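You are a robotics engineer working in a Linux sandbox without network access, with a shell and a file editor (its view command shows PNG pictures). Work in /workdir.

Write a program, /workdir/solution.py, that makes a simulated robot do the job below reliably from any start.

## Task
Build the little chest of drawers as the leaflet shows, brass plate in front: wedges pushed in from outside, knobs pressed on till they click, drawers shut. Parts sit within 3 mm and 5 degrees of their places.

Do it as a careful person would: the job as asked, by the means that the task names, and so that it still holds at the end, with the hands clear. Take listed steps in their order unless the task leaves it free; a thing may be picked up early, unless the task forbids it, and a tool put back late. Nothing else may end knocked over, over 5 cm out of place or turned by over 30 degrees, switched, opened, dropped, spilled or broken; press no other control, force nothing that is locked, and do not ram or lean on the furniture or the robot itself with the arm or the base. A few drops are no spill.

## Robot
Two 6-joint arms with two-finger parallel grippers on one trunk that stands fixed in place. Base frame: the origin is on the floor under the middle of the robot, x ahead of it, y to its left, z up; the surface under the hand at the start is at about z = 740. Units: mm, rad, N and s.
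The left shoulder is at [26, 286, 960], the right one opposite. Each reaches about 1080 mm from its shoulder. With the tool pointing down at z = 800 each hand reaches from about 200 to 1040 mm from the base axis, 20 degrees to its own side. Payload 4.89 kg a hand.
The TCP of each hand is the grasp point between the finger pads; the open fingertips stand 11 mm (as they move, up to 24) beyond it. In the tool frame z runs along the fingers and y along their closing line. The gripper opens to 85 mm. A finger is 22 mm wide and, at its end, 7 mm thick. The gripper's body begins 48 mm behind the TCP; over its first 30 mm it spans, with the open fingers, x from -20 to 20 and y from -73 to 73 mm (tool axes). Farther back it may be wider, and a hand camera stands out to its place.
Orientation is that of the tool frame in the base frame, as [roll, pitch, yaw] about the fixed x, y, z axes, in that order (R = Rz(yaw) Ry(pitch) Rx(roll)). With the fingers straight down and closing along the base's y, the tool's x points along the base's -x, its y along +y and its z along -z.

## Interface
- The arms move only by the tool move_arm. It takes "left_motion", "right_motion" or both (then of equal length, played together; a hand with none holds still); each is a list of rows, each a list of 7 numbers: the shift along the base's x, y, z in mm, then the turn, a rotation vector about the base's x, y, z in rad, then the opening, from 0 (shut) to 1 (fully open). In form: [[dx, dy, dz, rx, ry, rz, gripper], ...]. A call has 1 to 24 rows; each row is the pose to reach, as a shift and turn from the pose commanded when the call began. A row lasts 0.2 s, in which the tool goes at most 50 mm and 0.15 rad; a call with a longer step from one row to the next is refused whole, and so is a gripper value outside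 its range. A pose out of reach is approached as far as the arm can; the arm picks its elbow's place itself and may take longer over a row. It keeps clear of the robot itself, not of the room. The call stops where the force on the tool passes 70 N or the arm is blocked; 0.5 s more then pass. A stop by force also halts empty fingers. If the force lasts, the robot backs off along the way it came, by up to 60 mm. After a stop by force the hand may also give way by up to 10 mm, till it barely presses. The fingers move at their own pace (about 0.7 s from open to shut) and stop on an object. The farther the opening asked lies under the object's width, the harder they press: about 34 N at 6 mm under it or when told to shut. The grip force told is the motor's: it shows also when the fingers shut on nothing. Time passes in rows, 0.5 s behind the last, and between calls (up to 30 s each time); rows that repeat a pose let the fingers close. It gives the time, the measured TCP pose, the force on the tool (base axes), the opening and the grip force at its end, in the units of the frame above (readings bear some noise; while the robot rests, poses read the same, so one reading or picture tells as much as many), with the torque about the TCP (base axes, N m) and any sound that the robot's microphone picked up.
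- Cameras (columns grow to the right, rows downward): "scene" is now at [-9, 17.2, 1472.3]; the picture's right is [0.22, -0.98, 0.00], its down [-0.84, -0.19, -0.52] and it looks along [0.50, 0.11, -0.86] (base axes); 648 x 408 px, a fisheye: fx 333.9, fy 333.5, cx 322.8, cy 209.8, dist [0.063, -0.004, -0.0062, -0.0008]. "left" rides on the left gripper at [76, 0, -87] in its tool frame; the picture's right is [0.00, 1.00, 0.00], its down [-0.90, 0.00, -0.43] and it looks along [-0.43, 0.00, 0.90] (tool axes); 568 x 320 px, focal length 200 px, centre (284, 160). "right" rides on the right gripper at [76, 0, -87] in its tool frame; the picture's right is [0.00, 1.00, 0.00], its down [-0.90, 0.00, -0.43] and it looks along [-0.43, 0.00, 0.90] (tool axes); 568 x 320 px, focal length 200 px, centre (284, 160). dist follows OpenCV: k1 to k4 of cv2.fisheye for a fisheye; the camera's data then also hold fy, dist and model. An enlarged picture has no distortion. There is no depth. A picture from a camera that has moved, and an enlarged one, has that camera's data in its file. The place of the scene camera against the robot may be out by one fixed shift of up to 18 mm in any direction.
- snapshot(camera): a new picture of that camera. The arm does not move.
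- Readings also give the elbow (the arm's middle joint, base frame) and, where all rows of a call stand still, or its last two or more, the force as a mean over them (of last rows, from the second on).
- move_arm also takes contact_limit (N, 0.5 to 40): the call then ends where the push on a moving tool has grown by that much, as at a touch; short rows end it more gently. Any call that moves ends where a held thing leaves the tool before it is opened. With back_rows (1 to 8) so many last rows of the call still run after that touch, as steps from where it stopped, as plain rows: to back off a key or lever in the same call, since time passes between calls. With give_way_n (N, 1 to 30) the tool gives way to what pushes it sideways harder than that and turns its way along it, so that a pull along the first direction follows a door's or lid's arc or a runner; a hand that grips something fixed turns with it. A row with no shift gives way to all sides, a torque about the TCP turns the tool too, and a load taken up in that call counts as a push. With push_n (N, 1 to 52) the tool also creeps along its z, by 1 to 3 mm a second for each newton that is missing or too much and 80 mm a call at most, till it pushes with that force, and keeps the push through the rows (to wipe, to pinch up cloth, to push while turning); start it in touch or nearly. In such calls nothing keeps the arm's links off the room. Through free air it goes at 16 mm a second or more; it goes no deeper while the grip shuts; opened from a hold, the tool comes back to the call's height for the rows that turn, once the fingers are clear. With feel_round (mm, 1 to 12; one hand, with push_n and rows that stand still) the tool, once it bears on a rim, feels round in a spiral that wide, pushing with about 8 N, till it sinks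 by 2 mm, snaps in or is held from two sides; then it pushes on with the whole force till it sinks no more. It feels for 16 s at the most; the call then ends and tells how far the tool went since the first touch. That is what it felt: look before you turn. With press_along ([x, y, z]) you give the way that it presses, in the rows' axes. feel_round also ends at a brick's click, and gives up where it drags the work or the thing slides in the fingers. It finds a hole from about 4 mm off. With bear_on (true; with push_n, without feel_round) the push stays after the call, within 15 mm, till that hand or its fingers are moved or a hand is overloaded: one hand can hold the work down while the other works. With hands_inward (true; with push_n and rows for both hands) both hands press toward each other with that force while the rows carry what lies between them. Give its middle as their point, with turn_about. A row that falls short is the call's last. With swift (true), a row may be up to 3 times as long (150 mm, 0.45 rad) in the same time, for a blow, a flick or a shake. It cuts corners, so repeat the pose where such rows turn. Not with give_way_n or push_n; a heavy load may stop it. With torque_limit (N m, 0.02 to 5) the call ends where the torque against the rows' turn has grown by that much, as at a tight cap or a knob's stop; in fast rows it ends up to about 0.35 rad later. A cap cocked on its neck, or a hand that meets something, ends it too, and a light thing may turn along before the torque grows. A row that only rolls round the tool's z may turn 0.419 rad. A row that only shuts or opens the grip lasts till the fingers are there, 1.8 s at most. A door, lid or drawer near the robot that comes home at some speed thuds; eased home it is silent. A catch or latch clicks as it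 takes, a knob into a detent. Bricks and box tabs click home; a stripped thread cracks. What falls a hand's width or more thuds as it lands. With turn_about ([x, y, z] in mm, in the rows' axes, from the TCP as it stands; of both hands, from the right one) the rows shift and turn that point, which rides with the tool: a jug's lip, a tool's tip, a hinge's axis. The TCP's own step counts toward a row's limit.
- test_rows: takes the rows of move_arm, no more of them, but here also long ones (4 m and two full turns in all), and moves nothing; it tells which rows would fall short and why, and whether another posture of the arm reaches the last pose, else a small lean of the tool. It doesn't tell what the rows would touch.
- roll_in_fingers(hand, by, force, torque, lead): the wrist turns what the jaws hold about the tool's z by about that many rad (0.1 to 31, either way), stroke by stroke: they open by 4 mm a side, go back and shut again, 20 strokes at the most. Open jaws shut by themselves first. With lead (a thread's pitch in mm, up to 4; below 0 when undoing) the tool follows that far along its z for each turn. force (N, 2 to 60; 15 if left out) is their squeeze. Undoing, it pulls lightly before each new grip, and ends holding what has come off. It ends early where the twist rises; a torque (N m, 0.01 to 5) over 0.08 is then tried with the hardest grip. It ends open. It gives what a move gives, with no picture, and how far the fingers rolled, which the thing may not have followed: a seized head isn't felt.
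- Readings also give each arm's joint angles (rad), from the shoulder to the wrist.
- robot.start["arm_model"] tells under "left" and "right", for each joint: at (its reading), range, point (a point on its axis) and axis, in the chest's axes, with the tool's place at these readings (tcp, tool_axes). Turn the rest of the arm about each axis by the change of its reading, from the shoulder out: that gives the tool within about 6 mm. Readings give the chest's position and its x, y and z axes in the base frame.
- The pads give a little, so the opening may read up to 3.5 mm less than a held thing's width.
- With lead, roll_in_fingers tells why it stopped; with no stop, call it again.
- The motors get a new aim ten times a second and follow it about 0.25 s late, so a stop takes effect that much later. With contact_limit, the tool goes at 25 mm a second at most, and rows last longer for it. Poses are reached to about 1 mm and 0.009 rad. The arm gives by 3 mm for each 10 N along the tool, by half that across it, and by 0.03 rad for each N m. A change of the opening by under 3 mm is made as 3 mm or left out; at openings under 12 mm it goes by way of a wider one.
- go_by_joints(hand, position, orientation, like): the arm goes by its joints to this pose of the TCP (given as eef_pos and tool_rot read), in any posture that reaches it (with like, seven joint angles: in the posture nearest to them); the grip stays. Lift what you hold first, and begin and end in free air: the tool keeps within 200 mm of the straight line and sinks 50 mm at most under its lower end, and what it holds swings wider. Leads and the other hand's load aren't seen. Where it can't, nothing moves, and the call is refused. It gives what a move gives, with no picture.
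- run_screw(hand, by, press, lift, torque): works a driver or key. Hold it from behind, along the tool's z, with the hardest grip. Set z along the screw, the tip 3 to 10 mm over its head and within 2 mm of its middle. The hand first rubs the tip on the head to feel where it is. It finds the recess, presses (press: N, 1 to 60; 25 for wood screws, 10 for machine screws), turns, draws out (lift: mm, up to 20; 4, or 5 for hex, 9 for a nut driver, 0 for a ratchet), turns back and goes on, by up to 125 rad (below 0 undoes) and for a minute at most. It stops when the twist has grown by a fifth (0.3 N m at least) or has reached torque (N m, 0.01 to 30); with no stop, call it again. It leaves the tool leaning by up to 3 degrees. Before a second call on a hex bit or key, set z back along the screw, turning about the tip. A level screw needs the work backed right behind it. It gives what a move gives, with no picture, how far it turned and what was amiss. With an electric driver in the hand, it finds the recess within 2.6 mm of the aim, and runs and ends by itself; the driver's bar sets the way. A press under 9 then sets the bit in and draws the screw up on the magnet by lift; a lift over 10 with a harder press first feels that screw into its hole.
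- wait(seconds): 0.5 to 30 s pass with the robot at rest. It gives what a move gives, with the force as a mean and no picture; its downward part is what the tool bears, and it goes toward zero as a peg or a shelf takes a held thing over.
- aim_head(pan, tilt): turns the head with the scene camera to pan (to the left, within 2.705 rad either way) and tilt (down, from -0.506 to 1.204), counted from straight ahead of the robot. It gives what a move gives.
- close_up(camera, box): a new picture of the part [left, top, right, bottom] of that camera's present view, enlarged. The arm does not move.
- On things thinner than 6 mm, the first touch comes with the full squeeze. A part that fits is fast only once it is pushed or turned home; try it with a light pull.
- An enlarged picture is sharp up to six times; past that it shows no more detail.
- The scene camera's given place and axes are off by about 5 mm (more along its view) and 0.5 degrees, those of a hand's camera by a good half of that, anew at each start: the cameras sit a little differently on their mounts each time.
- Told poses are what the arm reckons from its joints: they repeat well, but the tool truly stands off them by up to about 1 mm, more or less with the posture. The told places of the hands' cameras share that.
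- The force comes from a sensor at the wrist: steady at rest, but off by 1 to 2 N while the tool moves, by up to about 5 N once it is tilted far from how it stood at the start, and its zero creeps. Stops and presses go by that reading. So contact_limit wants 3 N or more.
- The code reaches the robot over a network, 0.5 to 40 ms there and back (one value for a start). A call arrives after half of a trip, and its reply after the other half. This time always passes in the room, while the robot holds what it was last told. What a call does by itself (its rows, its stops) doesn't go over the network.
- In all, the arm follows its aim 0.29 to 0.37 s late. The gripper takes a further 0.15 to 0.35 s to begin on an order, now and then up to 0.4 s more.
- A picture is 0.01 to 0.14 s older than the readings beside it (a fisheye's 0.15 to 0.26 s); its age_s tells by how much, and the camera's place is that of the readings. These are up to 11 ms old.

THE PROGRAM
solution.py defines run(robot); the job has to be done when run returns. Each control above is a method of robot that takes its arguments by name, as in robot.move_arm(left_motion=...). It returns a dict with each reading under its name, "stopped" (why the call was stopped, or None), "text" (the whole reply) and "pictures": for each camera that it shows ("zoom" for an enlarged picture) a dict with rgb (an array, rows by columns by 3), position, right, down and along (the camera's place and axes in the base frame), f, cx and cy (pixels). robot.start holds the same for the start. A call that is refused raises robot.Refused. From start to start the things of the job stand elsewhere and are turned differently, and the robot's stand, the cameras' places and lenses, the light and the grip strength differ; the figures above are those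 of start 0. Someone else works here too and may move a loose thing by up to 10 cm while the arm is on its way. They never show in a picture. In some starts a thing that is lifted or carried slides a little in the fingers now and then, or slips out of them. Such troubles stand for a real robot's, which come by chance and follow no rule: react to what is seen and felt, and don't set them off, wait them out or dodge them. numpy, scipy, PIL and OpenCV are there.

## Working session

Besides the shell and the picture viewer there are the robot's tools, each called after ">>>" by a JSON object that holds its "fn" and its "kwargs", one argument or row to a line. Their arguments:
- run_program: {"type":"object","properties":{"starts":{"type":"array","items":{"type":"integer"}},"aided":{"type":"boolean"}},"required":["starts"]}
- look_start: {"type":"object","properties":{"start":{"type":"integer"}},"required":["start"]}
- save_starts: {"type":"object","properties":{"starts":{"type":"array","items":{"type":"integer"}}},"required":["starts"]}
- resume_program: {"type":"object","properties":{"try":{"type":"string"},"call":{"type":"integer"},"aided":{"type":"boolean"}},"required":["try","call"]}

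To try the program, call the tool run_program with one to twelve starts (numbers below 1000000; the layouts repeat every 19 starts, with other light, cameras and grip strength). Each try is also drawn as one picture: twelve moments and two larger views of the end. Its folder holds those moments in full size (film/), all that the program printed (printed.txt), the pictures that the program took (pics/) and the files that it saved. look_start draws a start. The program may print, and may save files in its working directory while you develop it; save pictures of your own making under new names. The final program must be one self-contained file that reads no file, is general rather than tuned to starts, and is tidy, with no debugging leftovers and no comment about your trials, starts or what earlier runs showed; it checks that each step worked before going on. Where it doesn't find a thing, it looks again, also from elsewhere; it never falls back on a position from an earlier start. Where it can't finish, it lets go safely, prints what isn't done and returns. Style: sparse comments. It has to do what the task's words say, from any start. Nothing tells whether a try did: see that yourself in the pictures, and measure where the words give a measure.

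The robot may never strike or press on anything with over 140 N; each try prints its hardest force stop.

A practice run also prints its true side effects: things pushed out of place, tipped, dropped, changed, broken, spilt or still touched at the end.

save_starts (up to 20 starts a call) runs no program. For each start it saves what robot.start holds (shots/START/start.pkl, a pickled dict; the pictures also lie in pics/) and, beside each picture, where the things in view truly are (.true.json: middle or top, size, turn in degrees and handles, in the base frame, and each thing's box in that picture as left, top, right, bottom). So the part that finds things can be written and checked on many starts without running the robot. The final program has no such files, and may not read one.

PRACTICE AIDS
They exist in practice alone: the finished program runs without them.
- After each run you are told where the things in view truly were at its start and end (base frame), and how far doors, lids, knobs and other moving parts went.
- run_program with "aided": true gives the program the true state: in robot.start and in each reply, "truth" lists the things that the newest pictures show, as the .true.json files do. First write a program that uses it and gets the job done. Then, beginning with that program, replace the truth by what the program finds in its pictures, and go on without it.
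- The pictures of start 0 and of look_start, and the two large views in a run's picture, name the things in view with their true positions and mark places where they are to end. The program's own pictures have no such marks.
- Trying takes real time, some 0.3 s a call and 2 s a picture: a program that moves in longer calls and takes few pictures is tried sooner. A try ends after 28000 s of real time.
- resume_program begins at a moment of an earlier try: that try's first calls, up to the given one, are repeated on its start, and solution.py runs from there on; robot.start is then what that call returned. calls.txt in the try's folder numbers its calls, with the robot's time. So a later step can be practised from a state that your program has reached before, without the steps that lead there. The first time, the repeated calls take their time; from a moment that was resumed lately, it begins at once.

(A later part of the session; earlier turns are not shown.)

>>> {"fn": "run_program", "kwargs": {
  "starts": [35,32],
  "aided": true
}}

```text
start 35: the program ran to its end; ended at 2900 s after 1593 calls; force stops 0; side effects: none; picture: runs/018_start35/film.png
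truly, at the start (base frame, mm): chest plinth middle [658.0, 179.0, 749.0], turned -118.0 degrees; left chest side middle [968.0, 229.0, 813.0], turned -148.0 degrees; right chest side middle [866.0, 165.0, 813.0], turned -148.0 degrees; chest partition middle [917.0, 197.0, 796.0], turned -148.0 degrees; chest backboard middle [960.0, 127.0, 789.0], turned -148.0 degrees; chest shelf middle [394.0, -71.0, 744.0], turned -173.0 degrees; chest shelf middle [498.0, -161.0, 744.0], turned 21.0 degrees; chest cover board middle [812.0, 343.0, 757.0], turned -137.0 degrees; tusk wedge middle [773.0, -20.0, 747.0], turned -131.0 degrees; tusk wedge middle [691.0, -121.0, 747.0], turned -84.0 degrees; small drawer middle [567.0, 58.0, 758.0], turned -139.0 degrees; small drawer middle [482.0, -19.0, 758.0], turned -150.0 degrees; small drawer middle [636.0, -33.0, 758.0], turned -134.0 degrees; small drawer middle [583.0, -112.0, 758.0], turned -130.0 degrees; drawer knob middle [596.0, -205.0, 763.0], turned -128.0 degrees; drawer knob middle [626.0, -229.0, 763.0], turned -128.0 degrees
truly, at the end (base frame, mm): chest plinth middle [715.0, 142.0, 749.0], turned -71.0 degrees; left chest side middle [695.0, 203.0, 809.0], turned -71.0 degrees; right chest side middle [735.0, 81.0, 809.0], turned -71.0 degrees; chest partition middle [709.0, 141.0, 792.0], turned -71.0 degrees; chest backboard middle [751.0, 155.0, 797.0], turned 109.0 degrees; chest shelf middle [700.0, 171.0, 799.0], turned -71.0 degrees; chest shelf middle [720.0, 111.0, 799.0], turned 109.0 degrees; chest cover board middle [715.0, 142.0, 857.0], turned 109.0 degrees; tusk wedge middle [734.0, 83.0, 859.0], turned 109.0 degrees; tusk wedge middle [695.0, 201.0, 859.0], turned -71.0 degrees; small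 drawer middle [700.0, 171.0, 776.0], turned -72.0 degrees; small drawer middle [720.0, 111.0, 776.0], turned -71.0 degrees; small drawer middle [720.0, 110.0, 821.0], turned -71.0 degrees; small drawer middle [700.0, 171.0, 821.0], turned -71.0 degrees; drawer knob middle [677.0, 97.0, 776.0], turned -71.0 degrees; drawer knob middle [657.0, 156.0, 821.0], turned 109.0 degrees
, -4.7, 41.0] shelf[30.9, -5.4, 41.0] cover [0.0, 0.0, 99.0] tusk w[62.0, -1.2, 101.0] tusk w[-62.3, 0.3, 101.0] small [-32.3, -4.7, 18.0] small [30.9, -5.4, 18.0] small [31.9, -5.7, 63.0] small [-32.3, -4.7, 63.0] drawer[30.2, -50.6, 18.0] drawer[-32.1, -50.3, 63.0]
      TRUE [715.0, 142.0, 749.0] -71.0 left s[-64.2, 0.9, 51.0] right [64.2, -0.9, 51.0] partit[-1.0, -6.0, 34.0] backbo[-0.6, 38.3, 39.0] shelf[-32.3, -4.7, 41.0] shelf[30.9, -5.4, 41.0] cover [0.0, 0.0, 99.0] tusk w[62.0, -1.2, 101.0] tusk w[-62.3, 0.3, 101.0] small [-32.3, -4.7, 18.0] small [30.9, -5.4, 18.0] small [31.9, -5.7, 63.0] small [-32.3, -4.7, 63.0] drawer[30.2, -50.6, 18.0] drawer[-32.1, -50.3, 63.0]
      TRUE [715.0, 142.0, 749.0] -71.0 left s[-64.2, 0.9, 51.0] right [64.2, -0.9, 51.0] partit[-1.0, -6.0, 34.0] backbo[-0.6, 38.3, 39.0] shelf[-32.3, -4.7, 41.0] shelf[30.9, -5.4, 41.0] cover [0.0, 0.0, 99.0] tusk w[62.0, -1.2, 101.0] tusk w[-62.3, 0.3, 101.0] small [-32.3, -4.7, 18.0] small [30.9, -5.4, 18.0] small [31.9, -5.7, 63.0] small [-32.3, -4.7, 63.0] drawer[30.2, -50.6, 18.0] drawer[-32.1, -50.3, 63.0]
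      TRUE [715.0, 142.0, 749.0] -71.0 left s[-64.2, 0.9, 51.0] right [64.2, -0.9, 51.0] partit[-1.0, -6.0, 34.0] backbo[-0.6, 38.3, 39.0] shelf[-32.3, -4.7, 41.0] shelf[30.9, -5.4, 41.0] cover [0.0, 0.0, 99.0] tusk w[62.0, -1.2, 101.0] tusk w[-62.3, 0.3, 101.0] small [-32.3, -4.7, 18.0] small [30.9, -5.4, 18.0] small [31.9, -5.7, 63.0] small [-32.3, -4.7, 63.0] drawer[30.2, -50.6, 18.0] drawer[-32.1, -50.3, 63.0]
      TRUE [715.0, 142.0, 749.0] -71.0 left s[-64.2, 0.9, 51.0] right [64.2, -0.9, 51.0] partit[-1.0, -6.0, 34.0] backbo[-0.6, 38.3, 39.0] shelf[-32.3, -4.7, 41.0] shelf[30.9, -5.4, 41.0] cover [0.0, 0.0, 99.0] tusk w[62.0, -1.2, 101.0] tusk w[-62.3, 0.3, 101.0] small [-32.3, -4.7, 18.0] small [30.9, -5.4, 18.0] small [31.9, -5.7, 63.0] small [-32.3, -4.7, 63.0] drawer[30.2, -50.6, 18.0] drawer[-32.1, -50.3, 63.0]
      TRUE [715.0, 142.0, 749.0] -71.0 left s[-64.2, 0.9, 51.0] right [64.2, -0.9, 51.0] partit[-1.0, -6.0, 34.0] backbo[-0.6, 38.3, 39.0] shelf[-32.3, -4.7, 41.0] shelf[30.9, -5.4, 41.0] cover [0.0, 0.0, 99.0] tusk w[62.0, -1.2, 101.0] tusk w[-62.3, 0.3, 101.0] small [-32.3, -4.7, 18.0] small [30.9, -5.4, 18.0] small [31.9, -5.7, 63.0] small [-32.3, -4.7, 63.0] drawer[30.2, -50.6, 18.0] drawer[-32.1, -50.3, 63.0]
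== call 1591 clock 2893.6 real 3913 cpu 304: knob
Setback: no knob is to be seen
  AT call 1591 Failed fetch:1919 < mount:2063
Not done: knob

start 32: the program ran to its end; ended at 1190 s after 652 calls; force stops 0; side effects: none; picture: runs/018_start32/film.png
truly, at the start (base frame, mm): chest plinth middle [618.0, 128.0, 749.0], turned 140.0 degrees; left chest side middle [891.0, 210.0, 813.0], turned -143.0 degrees; right chest side middle [796.0, 137.0, 813.0], turned -143.0 degrees; chest partition middle [843.0, 173.0, 796.0], turned -143.0 degrees; chest backboard middle [893.0, 108.0, 789.0], turned -143.0 degrees; chest shelf middle [335.0, -95.0, 744.0], turned 56.0 degrees; chest shelf middle [453.0, -179.0, 744.0], turned -134.0 degrees; chest cover board middle [805.0, 349.0, 757.0], turned -134.0 degrees; tusk wedge middle [741.0, -50.0, 747.0], turned -103.0 degrees; tusk wedge middle [672.0, -180.0, 747.0], turned 44.0 degrees; small drawer middle [498.0, 79.0, 758.0], turned -128.0 degrees; small drawer middle [382.0, 22.0, 758.0], turned -146.0 degrees; small drawer middle [595.0, -55.0, 758.0], turned -141.0 degrees; small drawer middle [483.0, -92.0, 758.0], turned -124.0 degrees; drawer knob middle [509.0, -228.0, 763.0], turned -127.0 degrees; drawer knob middle [539.0, -251.0, 763.0], turned -127.0 degrees
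truly, at the end (base frame, mm): chest plinth middle [650.0, 139.0, 749.0], turned -71.0 degrees; left chest side middle [629.0, 199.0, 809.0], turned -71.0 degrees; right chest side middle [672.0, 78.0, 809.0], turned -71.0 degrees; chest partition middle [645.0, 137.0, 792.0], turned -71.0 degrees; chest backboard middle [687.0, 152.0, 797.0], turned 109.0 degrees; chest shelf middle [635.0, 168.0, 799.0], turned 109.0 degrees; chest shelf middle [656.0, 107.0, 799.0], turned -71.0 degrees; chest cover board middle [650.0, 139.0, 857.0], turned 109.0 degrees; tusk wedge middle [629.0, 198.0, 859.0], turned -71.0 degrees; tusk wedge middle [671.0, 80.0, 859.0], turned 109.0 degrees; small drawer middle [656.0, 108.0, 821.0], turned -71.0 degrees; small drawer middle [656.0, 108.0, 776.0], turned -71.0 degrees; small drawer middle [635.0, 168.0, 776.0], turned -71.0 degrees; small drawer middle [635.0, 168.0, 821.0], turned -71.0 degrees; drawer knob middle [613.0, 93.0, 776.0], turned -71.0 degrees; drawer knob middle [613.0, 93.0, 821.0], turned -71.0 degrees
drawer[31.4, -50.0, 18.0]
  inspect knob 0.78 112 [ 0.11 -0.2   0.13  0.   -0.    0.  ]
  at grasp [-0.33 -0.2  -0.49] [ 1.2 -0.9  1.5]
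  width 14.4 [ 0.8 -0.9  1.6]
  watch 23 [0.14 0.18 0.24]
      TRUE [649.0, 139.0, 749.0] -71.0 left s[-64.5, 0.0, 51.0] right [63.6, 0.3, 51.0] partit[-1.0, -6.0, 34.0] backbo[-0.6, 38.3, 39.0] shelf[-32.3, -4.7, 41.0] shelf[31.3, -4.4, 41.0] cover [-1.3, -0.6, 99.0] tusk w[-62.6, -0.6, 101.0] tusk w[61.4, 0.0, 101.0] small [31.3, -4.4, 63.0] small [30.9, -5.4, 18.0] small [-32.6, -5.7, 18.0] small [-32.3, -4.7, 63.0] drawer[31.4, -50.0, 18.0] drawer[31.2, -75.3, 63.0]
      TRUE [649.0, 139.0, 749.0] -71.0 left s[-64.5, 0.0, 51.0] right [63.6, 0.3, 51.0] partit[-1.0, -6.0, 34.0] backbo[-0.6, 38.3, 39.0] shelf[-32.3, -4.7, 41.0] shelf[31.3, -4.4, 41.0] cover [-1.3, -0.6, 99.0] tusk w[-62.6, -0.6, 101.0] tusk w[61.4, 0.0, 101.0] small [31.3, -4.4, 63.0] small [30.9, -5.4, 18.0] small [-32.6, -5.7, 18.0] small [-32.3, -4.7, 63.0] drawer[31.4, -50.0, 18.0] drawer[31.2, -75.3, 63.0]
   fit plinth 1 415 0.56
   fit plinth 0 807 0.64
   fit knob 1 136 0.64
   fit knob 0 66 0.83
  measure [ 1.4  0.3 -0.6 -0.4  1.3  0.1] [ 0.1 -0.2  0.5] [-0.5 -0.7 -0.3]
  steady [ 0.43 -0.57 -0.29] [-7.   1.8 31.7] 0.0
   feel [0.06 0.27 0.39] [ 2.7 -0.4  0.3]
  entered 0 True 0.0 [-0.24  0.14  0.39] [ 2.7 -0.4  0.3]
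  HEARD 641 heard: snap
   press 2.5
   press 0.29
  watch 28 [0.1  0.17 0.23]
      TRUE [650.0, 139.0, 749.0] -71.0 left s[-63.6, -0.3, 51.0] right [64.8, 0.9, 51.0] partit[0.3, -5.4, 34.0] backbo[-0.2, 39.2, 39.0] shelf[-32.3, -4.7, 41.0] shelf[32.2, -4.7, 41.0] cover [0.0, 0.0, 99.0] tusk w[-62.6, -0.6, 101.0] tusk w[62.6, 0.6, 101.0] small [31.3, -4.4, 63.0] small [31.3, -4.4, 18.0] small [-32.3, -4.7, 18.0] small [-32.3, -4.7, 63.0] drawer[31.4, -50.0, 18.0] drawer[31.4, -50.0, 63.0]
      TRUE [650.0, 139.0, 749.0] -71.0 left s[-63.6, -0.3, 51.0] right [64.8, 0.9, 51.0] partit[0.3, -5.4, 34.0] backbo[-0.2, 39.2, 39.0] shelf[-32.3, -4.7, 41.0] shelf[32.2, -4.7, 41.0] cover [0.0, 0.0, 99.0] tusk w[-62.6, -0.6, 101.0] tusk w[62.6, 0.6, 101.0] small [31.3, -4.4, 63.0] small [31.3, -4.4, 18.0] small [-32.3, -4.7, 18.0] small [-32.3, -4.7, 63.0] drawer[31.4, -50.0, 18.0] drawer[31.4, -50.0, 63.0]
   fit plinth 1 931 0.47
   fit plinth 0 1172 0.59
   fit knob 1 147 0.72
   fit knob 0 116 0.78
  measure [-0.6 -0.5 -0.9 -0.1  0.2 -0.5] [ 1.4 -0.1 -0.1] [ 1.3 -1.2 -0.4]
  sits [ 0.17  0.52 -0.86 -1.01  0.19 -1.06]
The chest is built.
```

```bash
cd /workdir && grep -v TRUE runs/018_start32/printed.txt | grep -v '   fit' | cut -c1-170
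```

```text
missing {'wedge': 1} gone []
lens left 4 [ 1.32  1.59 -3.42  0.09  0.15 -0.24] [618.17 127.87 758.  ] 1.07
lens right 4 [ 1.35 -0.21  3.04  0.08 -0.03  0.03] [617.37 127.64 758.08] 1.08
site 5.75 []
site at [644. 140. 758.] -70.85
take plinth left 0.37 [617.37 127.64 758.08]
  inspect plinth 0.8 516 [ 0.77  0.05  0.13  0.02 -0.05  0.  ]
  at grasp [ 0.2  -0.09  0.26] [ 0.1 -0.2  0.8]
  width 51.1 [ 0.2 -0.2  0.9]
   feel [0.64 0.2  2.02] [ 0.2 -0.3 -0.8]
  down 0.04 [ 0.2 -0.3 -0.8]
  inspect plinth 0.75 520 [0.79 0.24 0.12 0.02 0.01 0.14]
== call 58 clock 121.9 real 157 cpu 24: left side
take left side left 0.6 [889.36 211.87 761.28]
  inspect left side 0.62 171 [ 2.12 -1.7   0.6   0.04  0.   -0.73]
  at grasp [0.08 0.27 0.41] [ 0.2 -0.7  0.4]
  width 12.0 [ 0.2 -0.7  0.8]
  watch 15 [-1.18 -1.11 -1.09]
  measure [-0.5  0.2  0.4  0.1  0.1  0.1] [-0.5  0.2 -0.1] [-0.1 -0.8 -0.5]
   feel [ 0.71 -0.29  5.67] [ 0.2  0.1 12.8]
  entered 0 False 0.0 [0.51 0.57 5.67] [ 0.2  0.1 12.8]
  measure [-1.4 -0.8 -4.  -0.1  0.2 -0.1] [-0.2 -0.3  0.2] [-0.6 -0.6 -0.7]
  measure [ 0.  -0.1  0.1 -0.  -0.  -0. ] [-0.   0.   0.1] [-0.6 -0.6 -0.7]
   feel [ 0.35 -0.19  1.42] [-0.5  0.   4. ]
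  entered 1 True 0.0 [0.3  0.27 1.42] [-0.5  0.   4. ]
  measure [ 0.   0.  -0.  -0.1 -0.1 -0.4] [-0.   0.1 -0.2] [-0.4 -0.7 -0.5]
  sits [ 0.4  -0.04  0.1   0.02 -0.18 -0.17]
== call 88 clock 164.7 real 228 cpu 27: right side
take right side left 0.29 [795.83 137.15 761.85]
  inspect right side 0.66 162 [ 0.14  0.33  0.14 -0.    0.01  0.16]
  at grasp [ 0.12  0.22 -0.24] [ 0.5 -0.5  1.1]
  width 12.0 [ 0.3 -0.3  1. ]
  watch 19 [-1.07 -1.   -0.88]
  measure [-0.2  0.1  0.1 -0.   0.2 -0.3] [ 0.2 -0.1  0.1] [-0.9 -0.8 -0.3]
   feel [-0.56  0.03  1.53] [ 1.3 -0.2  3.2]
  entered 0 True 0.0 [-0.22 -0.52  1.53] [ 1.3 -0.2  3.2]
  measure [-0.5  0.3 -0.   0.2  0.4  0.1] [ 0.   0.1 -0.2] [-1.2 -1.  -0.1]
  sits [-0.26 -0.48  0.21 -0.07  0.15  0.47]
== call 111 clock 204.4 real 295 cpu 32: partition
take partition left 0.36 [843.63 173.67 761.45]
  inspect partition 0.76 139 [ 0.07  0.55  0.48 -0.04 -0.01 -0.13]
  at grasp [ 0.58 -0.24 -0.04] [ 0.3 -0.4  0.6]
  width 12.0 [0.2 0.2 0.5]
  watch 17 [-1.04 -1.02 -1.  ]
  measure [ 0.   0.2  0.2 -0.1 -0.  -0.1] [-0.3  0.1  0.3] [-0.3 -0.8 -0.6]
   feel [-0.06 -0.16  1.36] [-0.6  0.3  4.1]
  entered 0 True 0.0 [ 0.12 -0.11  1.36] [-0.6  0.3  4.1]
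  measure [-0.  -0.1  0.2 -0.3 -0.1 -0. ] [ 0.1 -0.1  0.1] [-0.4 -0.6 -0.8]
  sits [-0.24 -0.1  -0.01  0.04 -0.13 -0.04]
== call 134 clock 243.9 real 349 cpu 35: back
take back left 1.07 [894.13 109.15 749.28]
  inspect back 0.85 116 [-0.94 -0.04  0.02 -0.03 -0.05 -0.27]
  at grasp [-0.36 -0.14 -0.27] [0.1 0.  1.3]
  width 6.0 [ 0.3 -0.2  1.3]
  watch 27 [-1.06 -1.05 -1.01]
  measure [-0.2 -0.6  1.4  0.2  0.  -0.3] [ 0.1  0.  -0.6] [-0.8 -0.4  0.2]
   feel [-0.35 -0.01  2.63] [-0.9  0.5  7.5]
  entered 0 True 0.0 [-0.11 -0.34  2.63] [-0.9  0.5  7.5]
  measure [-0.1  0.4 -0.8 -0.4 -0.1 -0.1] [-0.3  0.2  0.1] [-0.4 -0.9  0.1]
  sits [-0.3   0.31  0.23  0.2  -0.36 -0.17]
== call 162 clock 294.8 real 418 cpu 39: cover
take cover left 0.24 [805.81 350.1  739.99]
  inspect cover 0.7 353 [-0.14 -0.77  0.02  0.11 -0.03 -0.03]
  at grasp [-0.26  0.15  0.16] [ 0.4 -0.3  1. ]
  width 15.9 [0.6 0.2 1. ]
  watch 24 [-1.71 -1.55 -1.54]
  measure [-0.2 -0.1 -0.2 -0.   0.  -0.1] [ 0.2 -0.1 -0.2] [-0.4 -0.3  0.1]
   feel [-0.29  0.18  1.76] [-0.6 -0.4  5.3]
  entered 0 True 0.0 [-0.26 -0.21  1.76] [-0.6 -0.4  5.3]
  measure [-0.2  0.3 -0.1 -0.1  0.  -0. ] [-0.1 -0.1  0.2] [-0.5 -0.7  0.3]
  sits [-0.59 -0.12 -0.08  0.08  0.1   0.04]
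== call 190 clock 344.4 real 480 cpu 43: wedge
take wedge left 0.73 [741.44 -50.21 739.88]
  inspect wedge 0.73 152 [ 0.32 -0.78 -0.54  0.02 -0.05 -0.86]
  at grasp [0.61 0.08 0.09] [ 0.7 -0.5  0.8]
  width 14.0 [ 0.6 -0.4  0.6]
  watch 22 [-0.54 -0.51 -0.48]
  measure [-0.3  0.9  1.   0.8  0.3 -0. ] [0.1 0.3 0.5] [-0.3 -0.2 -0.1]
   feel [-0.64 -0.34 -0.58] [0.5 0.2 0. ]
  entered 0 True 13.0 [ 0.11 -0.72 -0.58] [0.5 0.2 0. ]
  measure [-0.2 -0.2 -0.2 -0.   0.   0.3] [-0.2 -0.1 -0.3] [-0.2 -0.2  0. ]
  seen [-12.95  -0.29   0.59   0.11  -0.05  -0.14]
  measure [ 0.2  0.1 -0.8  0.6 -0.5  0. ] [-0.2 -0.2  0.1] [-0.2 -0.1 -0.1]
  sits [-13.14   0.01  -0.25   0.84   0.34  -0.11]
  steady [-0.22 -0.49 -0.94] [-4.5 -3.5 31.9] 20.0
   press 4.37
   press 3.22
   press 0.58
  pushed (10, 0) [-0.39  0.57 -0.41] [0.5 0.6 0.4]
  watch 39 [-0.21 -0.14 -0.1 ]
  measure [ 0.7 -1.4  0.1  0.8  0.3 -0.6] [ 1.2 -0.1 -0.3] [-0.   0.4  0. ]
  sits [ 1.17 -0.82  0.52  0.02  0.91 -0.61]
== call 235 clock 419.7 real 607 cpu 50: wedge
take wedge right 1.49 [ 676.49 -184.42  741.16]
  inspect wedge 0.09 171 [ 0.8   5.88 -0.32  0.01  0.01  0.62]
Setback: the wedge is not where it was
  AT call 240 Failed inspect:1626 < grasp:1710 < take:1732 < fetch:1926 < mount:2063
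missing {'wedge': 1} gone []
  in chest wedge [0. 0. 0. 0.]
== call 257 clock 468.8 real 677 cpu 57: wedge
take wedge right 0.73 [ 671.49 -179.46  739.84]
  inspect wedge 0.81 152 [-0.33 -0.39  0.48 -0.    0.02 -0.1 ]
  at grasp [0.18 0.7  0.21] [ 0.5 -0.2  1.4]
  width 14.0 [ 0.7 -0.6  1.3]
  watch 30 [-0.53 -0.51 -0.48]
  measure [-0.6  0.8  0.5 -1.  -0.3  0.3] [-0.3  0.2  0.3] [ 1.  -0.1 -0.4]
   feel [-0.32  0.12  0.1 ] [ 0.1 -0.6  0.4]
  entered 0 True 13.0 [-0.22 -0.26  0.1 ] [ 0.1 -0.6  0.4]
  measure [-0.3  0.2 -0.4  0.3 -0.1 -0.5] [ 0.   0.2 -0. ] [ 1.1 -0.3 -0.3]
  seen [12.69 -0.13  1.08  0.61  0.44 -0.51]
  measure [ 0.3 -0.2 -1.3 -0.7 -0.4  0.5] [ 0.  -0.3 -0. ] [ 0.9 -0.  -0.3]
  sits [12.68  0.05 -0.12  0.8  -0.37 -0.08]
  steady [-0.07 -0.11 -0.54] [-5.8  0.  32.4] 20.0
   press 4.57
   press 3.05
   press 1.64
  pushed (10, 0) [ 0.62  0.06 -0.88] [ 1.4 -2.2  1.3]
  watch 50 [-0.21 -0.12 -0.12]
  measure [-0.1  0.6  0.5 -0.6 -0.3  0.1] [0.8 0.3 0.3] [ 1.5 -0.3 -0.4]
  sits [-0.66 -0.68  0.24  0.14 -0.66  0.17]
== call 297 clock 530.7 real 779 cpu 62: shelf
take shelf left 1.25 [336.46 -97.19 739.9 ]
  inspect shelf 0.76 156 [-1.52  1.59  0.67 -0.01 -0.02 -0.66]
  at grasp [0.19 0.15 0.46] [-0.2 -0.9  0.2]
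  width 58.0 [ 0.1 -0.7  0.9]
  watch 15 [-1.21 -1.09 -1.07]
  measure [ 0.6  0.  -0.1  0.5  0.2 -0. ] [ 1.  -0.5 -0.6] [-0.4  0.2  0.3]
   feel [-0.17 -0.2  -0.13] [-0.5 -0.6 -0.1]
  entered 0 True 38.0 [ 0.13 -0.22 -0.13] [-0.5 -0.6 -0.1]
  measure [ 0.1  0.2 -0.3  0.1  0.1  0.2] [-0.   0.2 -0.2] [-0.5 -0.2  0.6]
  seen [  0.28 -68.98   0.22  -0.26   0.16   0.07]
  measure [ 0.   0.4 -0.2  0.2 -0.4  0.2] [-0.1  0.1  0.2] [-0.1 -0.6  0.5]
  sits [  0.51 -38.    -0.35   0.22   0.25   0.22]
  pushed (42, 0) [-0.12  0.4   0.12] [-1.  -1.6 -0.4]
  watch 12 [0.58 0.65 0.73]
  measure [-2.3  0.1  0.7  0.6  1.1  2. ] [-0.5 -0.4 -0. ] [ 0.1  0.1 -0.2]
  sits [-1.16 -1.53  0.67 -0.85  0.86  1.95]
== call 336 clock 595.9 real 883 cpu 68: shelf
take shelf left 1.72 [ 453.96 -179.44  739.71]
  inspect shelf 0.77 156 [-0.07  0.6   0.8  -0.02 -0.   -0.66]
  at grasp [-0.07 -0.79  0.52] [0.3 0.1 0.2]
  width 58.0 [0.  0.4 0.6]
  watch 16 [-1.03 -1.01 -1.  ]
  measure [ 0.3  0.1 -0.1 -0.3  0.6 -0. ] [ 1.2  0.4 -0.3] [-1.2 -0.8  0.8]
   feel [-0.28  0.45 -0.17] [-0.5 -0.8 -0.5]
  entered 0 True 38.0 [-0.52 -0.11 -0.17] [-0.5 -0.8 -0.5]
  measure [ 0.2 -0.2 -0.  -0.1  0.1  0. ] [-0.7 -0.2  0.1] [-0.4 -0.8  0.6]
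  seen [ -0.   -68.28   0.07  -0.16   0.21  -0.05]
  measure [-0.2 -0.2  0.1 -0.1  0.2 -0.3] [ 0.  -0.2  0.3] [-0.6 -0.7  0.2]
  sits [ -0.01 -38.38  -0.39  -0.25   0.25  -0.45]
  pushed (42, 0) [ 0.11 -1.01 -0.35] [-1.6 -1.3 -1. ]
  watch 12 [0.77 0.77 0.79]
  measure [-2.4 -1.   0.1  0.2  0.2 -0.2] [-0.5 -0.2 -0.3] [ 0.  -0.2  0.1]
  sits [ 0.05 -2.01  0.38 -0.02  0.19 -0.03]
== call 374 clock 659.4 real 983 cpu 74: drawer
take drawer left 0.37 [484.02 -91.83 740.05]
  inspect drawer 0.87 391 [-0.16 -0.18 -0.1  -0.05 -0.07  0.05]
  at grasp [ 0.29  0.15 -0.64] [-0.6  0.4  0.2]
  width 50.8 [-0.9  0.  -0.2]
  watch 16 [-1.54 -1.37 -1.37]
  measure [ 0.3 -0.1  0.3  0.1 -0.  -0.3] [0.6 0.4 0.1] [-1.   0.2  0.4]
   feel [ 0.25 -0.26 -0.51] [-0.6 -0.6 -0.6]
  entered 0 True 42.0 [ 0.33  0.15 -0.51] [-0.6 -0.6 -0.6]
  measure [-0.5 -0.1 -0.4 -0.1  0.4 -0. ] [ 0.1  0.2 -0.2] [-0.9  0.   0.5]
  seen [  0.7  -69.56  -0.12  -0.24   0.15   0.06]
  measure [-0.1  0.  -1.4  0.9 -2.7  0.1] [-0.  -0.1  0.7] [-0.8  0.   0.1]
  sits [  0.51 -41.92  -1.57   2.44   0.12   0.03]
  pushed (42, 0) [ 0.17 -0.32  0.44] [-1.4 -1.9 -1.2]
  watch 11 [0.29 0.39 0.89]
  measure [ 0.9 -0.3 -0.7  0.3 -0.5  0.1] [ 0.1 -0.2 -0.2] [-0.8 -0.2  0.1]
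  sits [ 0.39  0.89 -0.37  0.47  0.19  0.  ]
== call 412 clock 725.2 real 1101 cpu 82: drawer
take drawer left 0.38 [498.94  78.78 739.76]
  inspect drawer 0.86 391 [-0.31  0.12  0.33 -0.   -0.06 -0.47]
  at grasp [-0.7   0.13  0.1 ] [-0.5 -0.3  0.3]
  width 50.8 [-0.7 -0.1 -0.4]
  watch 16 [-1.36 -1.3  -1.25]
  measure [ 0.4 -0.  -0.  -0.1 -0.  -0.2] [-0.  0. -0.] [-0.9  0.2 -0.1]
   feel [-0.64  0.35 -0.22] [-0.2 -0.8 -1.3]
  entered 0 True 42.0 [-0.54 -0.49 -0.22] [-0.2 -0.8 -1.3]
  measure [-0.5 -0.3 -0.2 -0.2  0.3 -0.1] [-0.3 -0.  -0.4] [-0.6  0.5  0.2]
  seen [ -0.42 -69.92   0.45  -0.21  -0.02  -0.08]
  measure [-0.1 -0.1 -1.4  1.1 -2.8 -0.1] [0.2 0.1 0.3] [-0.8  0.4  0.1]
  sits [ -0.49 -41.99  -1.38   2.73   0.02  -0.18]
  pushed (42, 0) [-0.08  0.24  0.01] [-2.5 -2.4 -1.3]
  watch 13 [0.47 0.53 0.62]
  measure [ 0.8  0.8 -0.6  0.2 -0.4  0. ] [-0.2  0.2 -0.2] [-0.6 -0.6  0.6]
  sits [-0.34  1.25 -0.39  0.36 -0.03  0.09]
== call 448 clock 787.2 real 1197 cpu 89: drawer
take drawer left 0.37 [595.98 -54.74 739.45]
  inspect drawer 0.86 391 [ 0.3   0.05  0.83 -0.08 -0.07 -0.47]
  at grasp [-0.7  -0.34 -0.25] [-0.4 -0.2 -0.4]
  width 50.8 [-0.4 -0.1 -0.7]
  watch 11 [-1.59 -1.46 -1.33]
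  measure [-0.1 -0.4 -0.  -0.1 -0.1 -0.4] [ 0.1 -0.4  0.3] [-0.6 -0.   0.5]
   feel [ 0.42 -0.12 -0.04] [-0.9 -0.5 -1. ]
  entered 0 True 42.0 [ 0.25  0.35 -0.04] [-0.9 -0.5 -1. ]
  measure [-0.3  0.1 -0.2 -0.2  0.3  0. ] [ 0.3 -0.1 -0.4] [-0.2  0.8  0.1]
  seen [  0.32 -69.26   0.76  -0.1    0.2    0.44]
  measure [-0.2 -0.2 -0.4  0.1 -0.1  0.1] [-0.1  0.2 -0. ] [-0.6  0.3  0.1]
  sits [ -0.13 -42.06   0.29   0.11   0.2    0.39]
  pushed (42, 0) [ 0.3   0.14 -1.19] [-3.4 -1.1 -0.9]
  watch 3 [0.21 0.84 1.01]
  measure [1.8 0.3 0.1 0.2 0.1 0.3] [0.2 0.3 0. ] [0. 0. 0.]
  sits [ 0.46  1.62  0.   -0.13  0.11  0.19]
== call 485 clock 854.8 real 1315 cpu 97: drawer
take drawer left 0.38 [382.68  21.83 739.89]
  inspect drawer 0.89 391 [-0.03 -0.04 -0.13 -0.06 -0.08 -0.48]
  at grasp [ 0.41 -0.56  0.26] [-0.5  0.   0. ]
  width 50.8 [-0.5 -0.2 -0.1]
  watch 14 [-1.4  -1.39 -1.33]
  measure [ 0.3 -0.1  0.   0.1 -0.  -0.2] [-0.1 -0.5  0.4] [-0.6  0.2  0.6]
   feel [-0.17 -0.32  0.2 ] [-0.5 -1.2 -1.2]
  entered 0 True 42.0 [ 0.24 -0.27  0.2 ] [-0.5 -1.2 -1.2]
  measure [-0.1  0.1  0.2 -0.   0.   0. ] [ 0.   0.3 -0.2] [-0.6  0.   0.5]
  seen [  0.24 -69.37   0.97  -0.02   0.28   0.06]
  measure [-0.4 -0.3 -1.  -0.2  0.   0.1] [-0.4  0.   0. ] [-0.2 -0.1  0.4]
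  sits [  0.29 -41.96  -0.12   0.06   0.08   0.15]
  pushed (42, 0) [-0.21 -0.91  0.48] [-1.8 -1.5 -0.9]
  watch 12 [0.07 0.12 0.13]
  measure [ 0.8  0.1 -0.   0.2 -0.   0.2] [ 1.6  0.  -0.8] [0. 0. 0.]
  sits [-0.31 -0.47  0.71  0.18  0.3   0.6 ]
== call 523 clock 921.5 real 1436 cpu 104: knob
take knob right 2.28 [ 517.31 -281.43  757.73]
  inspect knob 0.75 126 [-0.88  0.34  0.11  0.01  0.01 -0.  ]
  at grasp [0.09 0.34 0.56] [ 1.1 -2.   1.4]
  width 14.4 [ 1.3 -1.7  1.4]
  watch 20 [0.17 0.24 0.25]
  measure [ 0.  -0.1  0.3 -0.   0.1 -0. ] [-2.4 -0.7  1.2] [ 0.4  1.5 -0.2]
  steady [ 0.03 -0.64 -0.64] [-3.9  2.4 30.1] 0.0
   feel [ 0.34  0.17 -0.5 ] [ 1.9 -0.1  0.6]
  entered 0 True 0.0 [-0.05  0.38 -0.5 ] [ 1.9 -0.1  0.6]
  HEARD 549 heard: snap
   press 1.65
  watch 23 [0.27 0.28 0.29]
  measure [-0.2  0.3 -0.7 -0.2  0.4  0.3] [ 1.4  0.4 -0.7] [0.4 1.4 0.9]
  sits [-0.43  0.82 -0.23 -0.62 -0.25  0.11]
== call 556 clock 990.6 real 1559 cpu 114: knob
take knob right 2.36 [ 508.74 -227.84  757.93]
  inspect knob 0.8 112 [ 0.13  0.07  0.17  0.   -0.    0.  ]
  at grasp [ 0.24  0.44 -0.64] [ 0.5 -1.2  0.4]
  width 14.8 [ 0.7 -1.4  0.4]
  watch 17 [-0.03  0.07  0.15]
  measure [-1.4 -0.5  0.  -0.2  0.7 -0.1] [-0.1  0.1  0.6] [ 2.1  1.8 -0.3]
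  steady [ 0.59  0.   -0.49] [-3.8  2.  32.6] 0.0
   feel [-0.36  0.24  0.14] [2.3 0.2 0.4]
  entered 0 True 0.0 [-0.35 -0.26  0.14] [2.3 0.2 0.4]
  HEARD 581 heard: snap
   press 1.84
  watch 21 [0.02 0.11 0.15]
  measure [ 1.2  0.8 -0.3 -0.3  0.5  0.3] [ 0.7 -0.7 -0. ] [ 2.1 -1.  -0.5]
  sits [-1.02  1.05 -0.47 -0.72 -0.44  0.52]
== call 588 clock 1055.4 real 1665 cpu 123: knob
take knob right 2.4 [ 485.96 -258.37  757.93]
  inspect knob 0.74 112 [ 0.41  0.27  0.06  0.    0.   -0.  ]
  at grasp [ 0.36 -0.39  0.42] [ 1.  -1.4  1.1]
  width 14.8 [ 0.8 -1.4  1. ]
  watch 22 [0.2  0.26 0.27]
  measure [ 1.3  0.3  1.9 -0.4  1.1  0. ] [ 2.1  0.8 -0.7] [-0.6 -0.2 -0.1]
  steady [ 0.92 -0.05  0.09] [-3.2  2.6 30.2] 0.0
   feel [-0.41 -0.24 -0.09] [ 2.  -3.  -0.9]
  entered 0 True 0.0 [ 0.09 -0.46 -0.09] [ 2.  -3.  -0.9]
  HEARD 609 heard: snap
   press 1.13
  watch 27 [0.17 0.28 0.35]
  measure [-0.7  0.1 -0.3  0.  -0.1 -0. ] [ 0.6 -0.2 -0.3] [-0.5 -0.   0.7]
  sits [ 0.02  0.72 -0.51 -0.07 -0.12  0.04]
== call 616 clock 1114.1 real 1750 cpu 131: knob
take knob right 2.48 [ 539.58 -250.59  757.73]
  inspect knob 0.78 112 [ 0.11 -0.2   0.13  0.   -0.    0.  ]
  at grasp [-0.33 -0.2  -0.49] [ 1.2 -0.9  1.5]
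  width 14.4 [ 0.8 -0.9  1.6]
  watch 23 [0.14 0.18 0.24]
  measure [ 1.4  0.3 -0.6 -0.4  1.3  0.1] [ 0.1 -0.2  0.5] [-0.5 -0.7 -0.3]
  steady [ 0.43 -0.57 -0.29] [-7.   1.8 31.7] 0.0
   feel [0.06 0.27 0.39] [ 2.7 -0.4  0.3]
  entered 0 True 0.0 [-0.24  0.14  0.39] [ 2.7 -0.4  0.3]
  HEARD 641 heard: snap
   press 2.5
   press 0.29
  watch 28 [0.1  0.17 0.23]
  measure [-0.6 -0.5 -0.9 -0.1  0.2 -0.5] [ 1.4 -0.1 -0.1] [ 1.3 -1.2 -0.4]
  sits [ 0.17  0.52 -0.86 -1.01  0.19 -1.06]
The chest is built.
```

View /workdir/runs/018_start32/film.png

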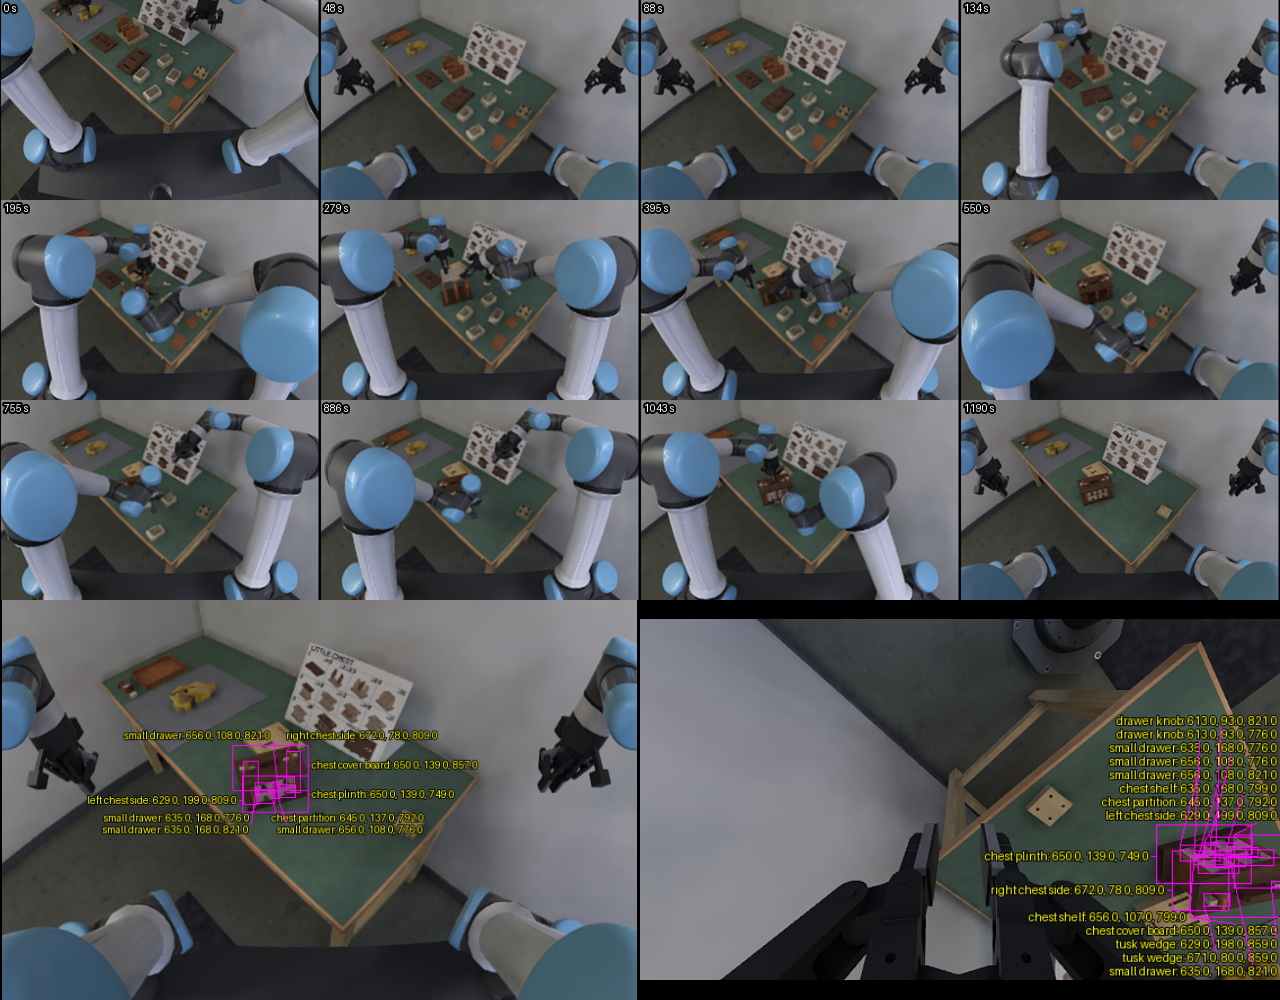

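```bash
cd /workdir && grep -v TRUE runs/018_start35/printed.txt | grep -v '   fit' | cut -c1-150 | awk '/== call/{n++} {print}' | grep -n -E '==|Setback|AT call|missing|HEARD|STOPPED|in chest|rearr|take|NO STEADY|dragged' | cut -c1-150 | head -150
```

```text
1:missing {'knob': 1} gone []
6:take plinth left 0.17 [657.54 179.8  758.09]
13:== call 56 clock 111.7 real 141 cpu 20: left side
14:take left side left 1.81 [965.58 227.41 761.32]
24:== call 79 clock 147.5 real 188 cpu 23: right side
25:take right side left 0.55 [865.77 165.24 762.  ]
35:== call 105 clock 189.6 real 254 cpu 26: partition
36:take partition left 0.88 [916.66 197.05 761.47]
46:== call 131 clock 230.6 real 309 cpu 30: back
47:take back left 3.05 [960.18 125.81 749.42]
57:== call 160 clock 282.9 real 384 cpu 34: cover
58:take cover left 0.25 [811.75 343.49 739.97]
69:== call 185 clock 328.6 real 438 cpu 39: wedge
70:take wedge left 0.68 [ 691.31 -121.32  739.81]
90:== call 228 clock 400.1 real 565 cpu 46: wedge
91:take wedge left 2.4 [772.97 -19.77 739.86]
111:== call 276 clock 493.0 real 714 cpu 53: shelf
112:take shelf left 1.31 [394.62 -71.07 740.09]
128:== call 315 clock 560.7 real 816 cpu 59: shelf
129:take shelf left 1.2 [ 498.56 -161.06  740.1 ]
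145:== call 350 clock 620.9 real 912 cpu 64: drawer
146:take drawer left 0.37 [ 583.45 -111.69  739.19]
162:== call 388 clock 683.8 real 1026 cpu 71: drawer
163:take drawer left 0.38 [635.74 -32.82 739.93]
179:== call 426 clock 748.6 real 1130 cpu 79: drawer
180:take drawer left 0.38 [567.53  57.48 739.78]
197:== call 463 clock 812.7 real 1230 cpu 86: drawer
198:take drawer left 0.38 [482.5  -19.59 739.67]
214:== call 501 clock 878.8 real 1348 cpu 93: knob
215:  rearrange knob block inf 0.38 0.56
216:take knob block right 0.56 [ 599.72 -231.76  757.55]
220:  dragged [-0.3   0.75  0.57  0.09 -0.03 -0.01] [ 0.  -1.2 -0.6]
222:take knob left 2.16 [ 546.   -228.44  745.08]
256:Setback: the knob has shifted too far in the fingers
257:  AT call 637 Failed insert:1949 < mount:2065
258:missing {} gone []
262:Setback: the knob is not where it was
263:  AT call 658 Failed inspect:1626 < set_down:1753 < put_back:2087 < take_stock:2109
264:missing {} gone []
266:  in chest knob [0.21]
267:== call 690 clock 1188.6 real 1899 cpu 129: knob
268:take knob right 3.9 [ 544.63 -242.48  747.21]
273:Setback: the knob is not to be seen
274:  AT call 705 Failed measure:1680 < examine:1696 < insert:1943 < mount:2065
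275:missing {} gone []
279:== call 726 clock 1252.5 real 1971 cpu 134: knob
280:  rearrange knob 4.7 5.64 8.25
281:take knob left 5.7 [ 544.85 -242.34  747.15]
288:Setback: the knob has shifted too far in the fingers
289:  AT call 745 Failed insert:1949 < mount:2065
290:missing {} gone []
294:Setback: the knob is not where it was
295:  AT call 766 Failed inspect:1626 < set_down:1753 < put_back:2087 < take_stock:2109
296:missing {'knob': 1} gone []
297:  in chest knob [0.18]
298:== call 856 clock 1509.6 real 2256 cpu 171: knob
299:take knob right 4.38 [ 645.81 -254.49  758.1 ]
310:  HEARD 891 heard: snap
316:== call 899 clock 1588.3 real 2381 cpu 178: knob
317:take knob right 4.38 [ 619.9  -207.4   758.11]
326:  HEARD 922 heard: snap
331:== call 929 clock 1653.8 real 2475 cpu 186: knob
332:take knob right 4.44 [ 656.41 -218.05  758.16]
341:  HEARD 954 heard: snap
346:== call 961 clock 1720.1 real 2572 cpu 195: knob
347:Setback: no knob is to be seen
348:  AT call 961 Failed fetch:1919 < mount:2063
349:missing {'knob': 1} gone []
350:  in chest knob [0.1]
351:== call 1051 clock 1889.9 real 2718 cpu 208: knob
352:Setback: no knob is to be seen
353:  AT call 1051 Failed fetch:1919 < mount:2063
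354:missing {'knob': 1} gone []
355:  in chest knob [0.1]
356:== call 1140 clock 2061.2 real 2884 cpu 231: knob
357:Setback: no knob is to be seen
358:  AT call 1140 Failed fetch:1919 < mount:2063
359:missing {'knob': 1} gone []
360:  in chest knob [0.09]
361:== call 1229 clock 2227.6 real 3081 cpu 248: knob
362:Setback: no knob is to be seen
363:  AT call 1229 Failed fetch:1919 < mount:2063
364:missing {'knob': 1} gone []
365:  in chest knob [0.09]
366:== call 1319 clock 2392.0 real 3320 cpu 262: knob
367:Setback: no knob is to be seen
368:  AT call 1319 Failed fetch:1919 < mount:2063
369:missing {'knob': 1} gone []
370:  in chest knob [0.1]
371:== call 1409 clock 2556.8 real 3567 cpu 274: knob
372:Setback: no knob is to be seen
373:  AT call 1409 Failed fetch:1919 < mount:2063
374:missing {'knob': 1} gone []
375:  in chest knob [0.08]
376:== call 1500 clock 2723.4 real 3740 cpu 287: knob
377:Setback: no knob is to be seen
378:  AT call 1500 Failed fetch:1919 < mount:2063
379:missing {'knob': 1} gone []
380:  in chest knob [0.09]
381:== call 1591 clock 2893.6 real 3913 cpu 304: knob
382:Setback: no knob is to be seen
383:  AT call 1591 Failed fetch:1919 < mount:2063
```

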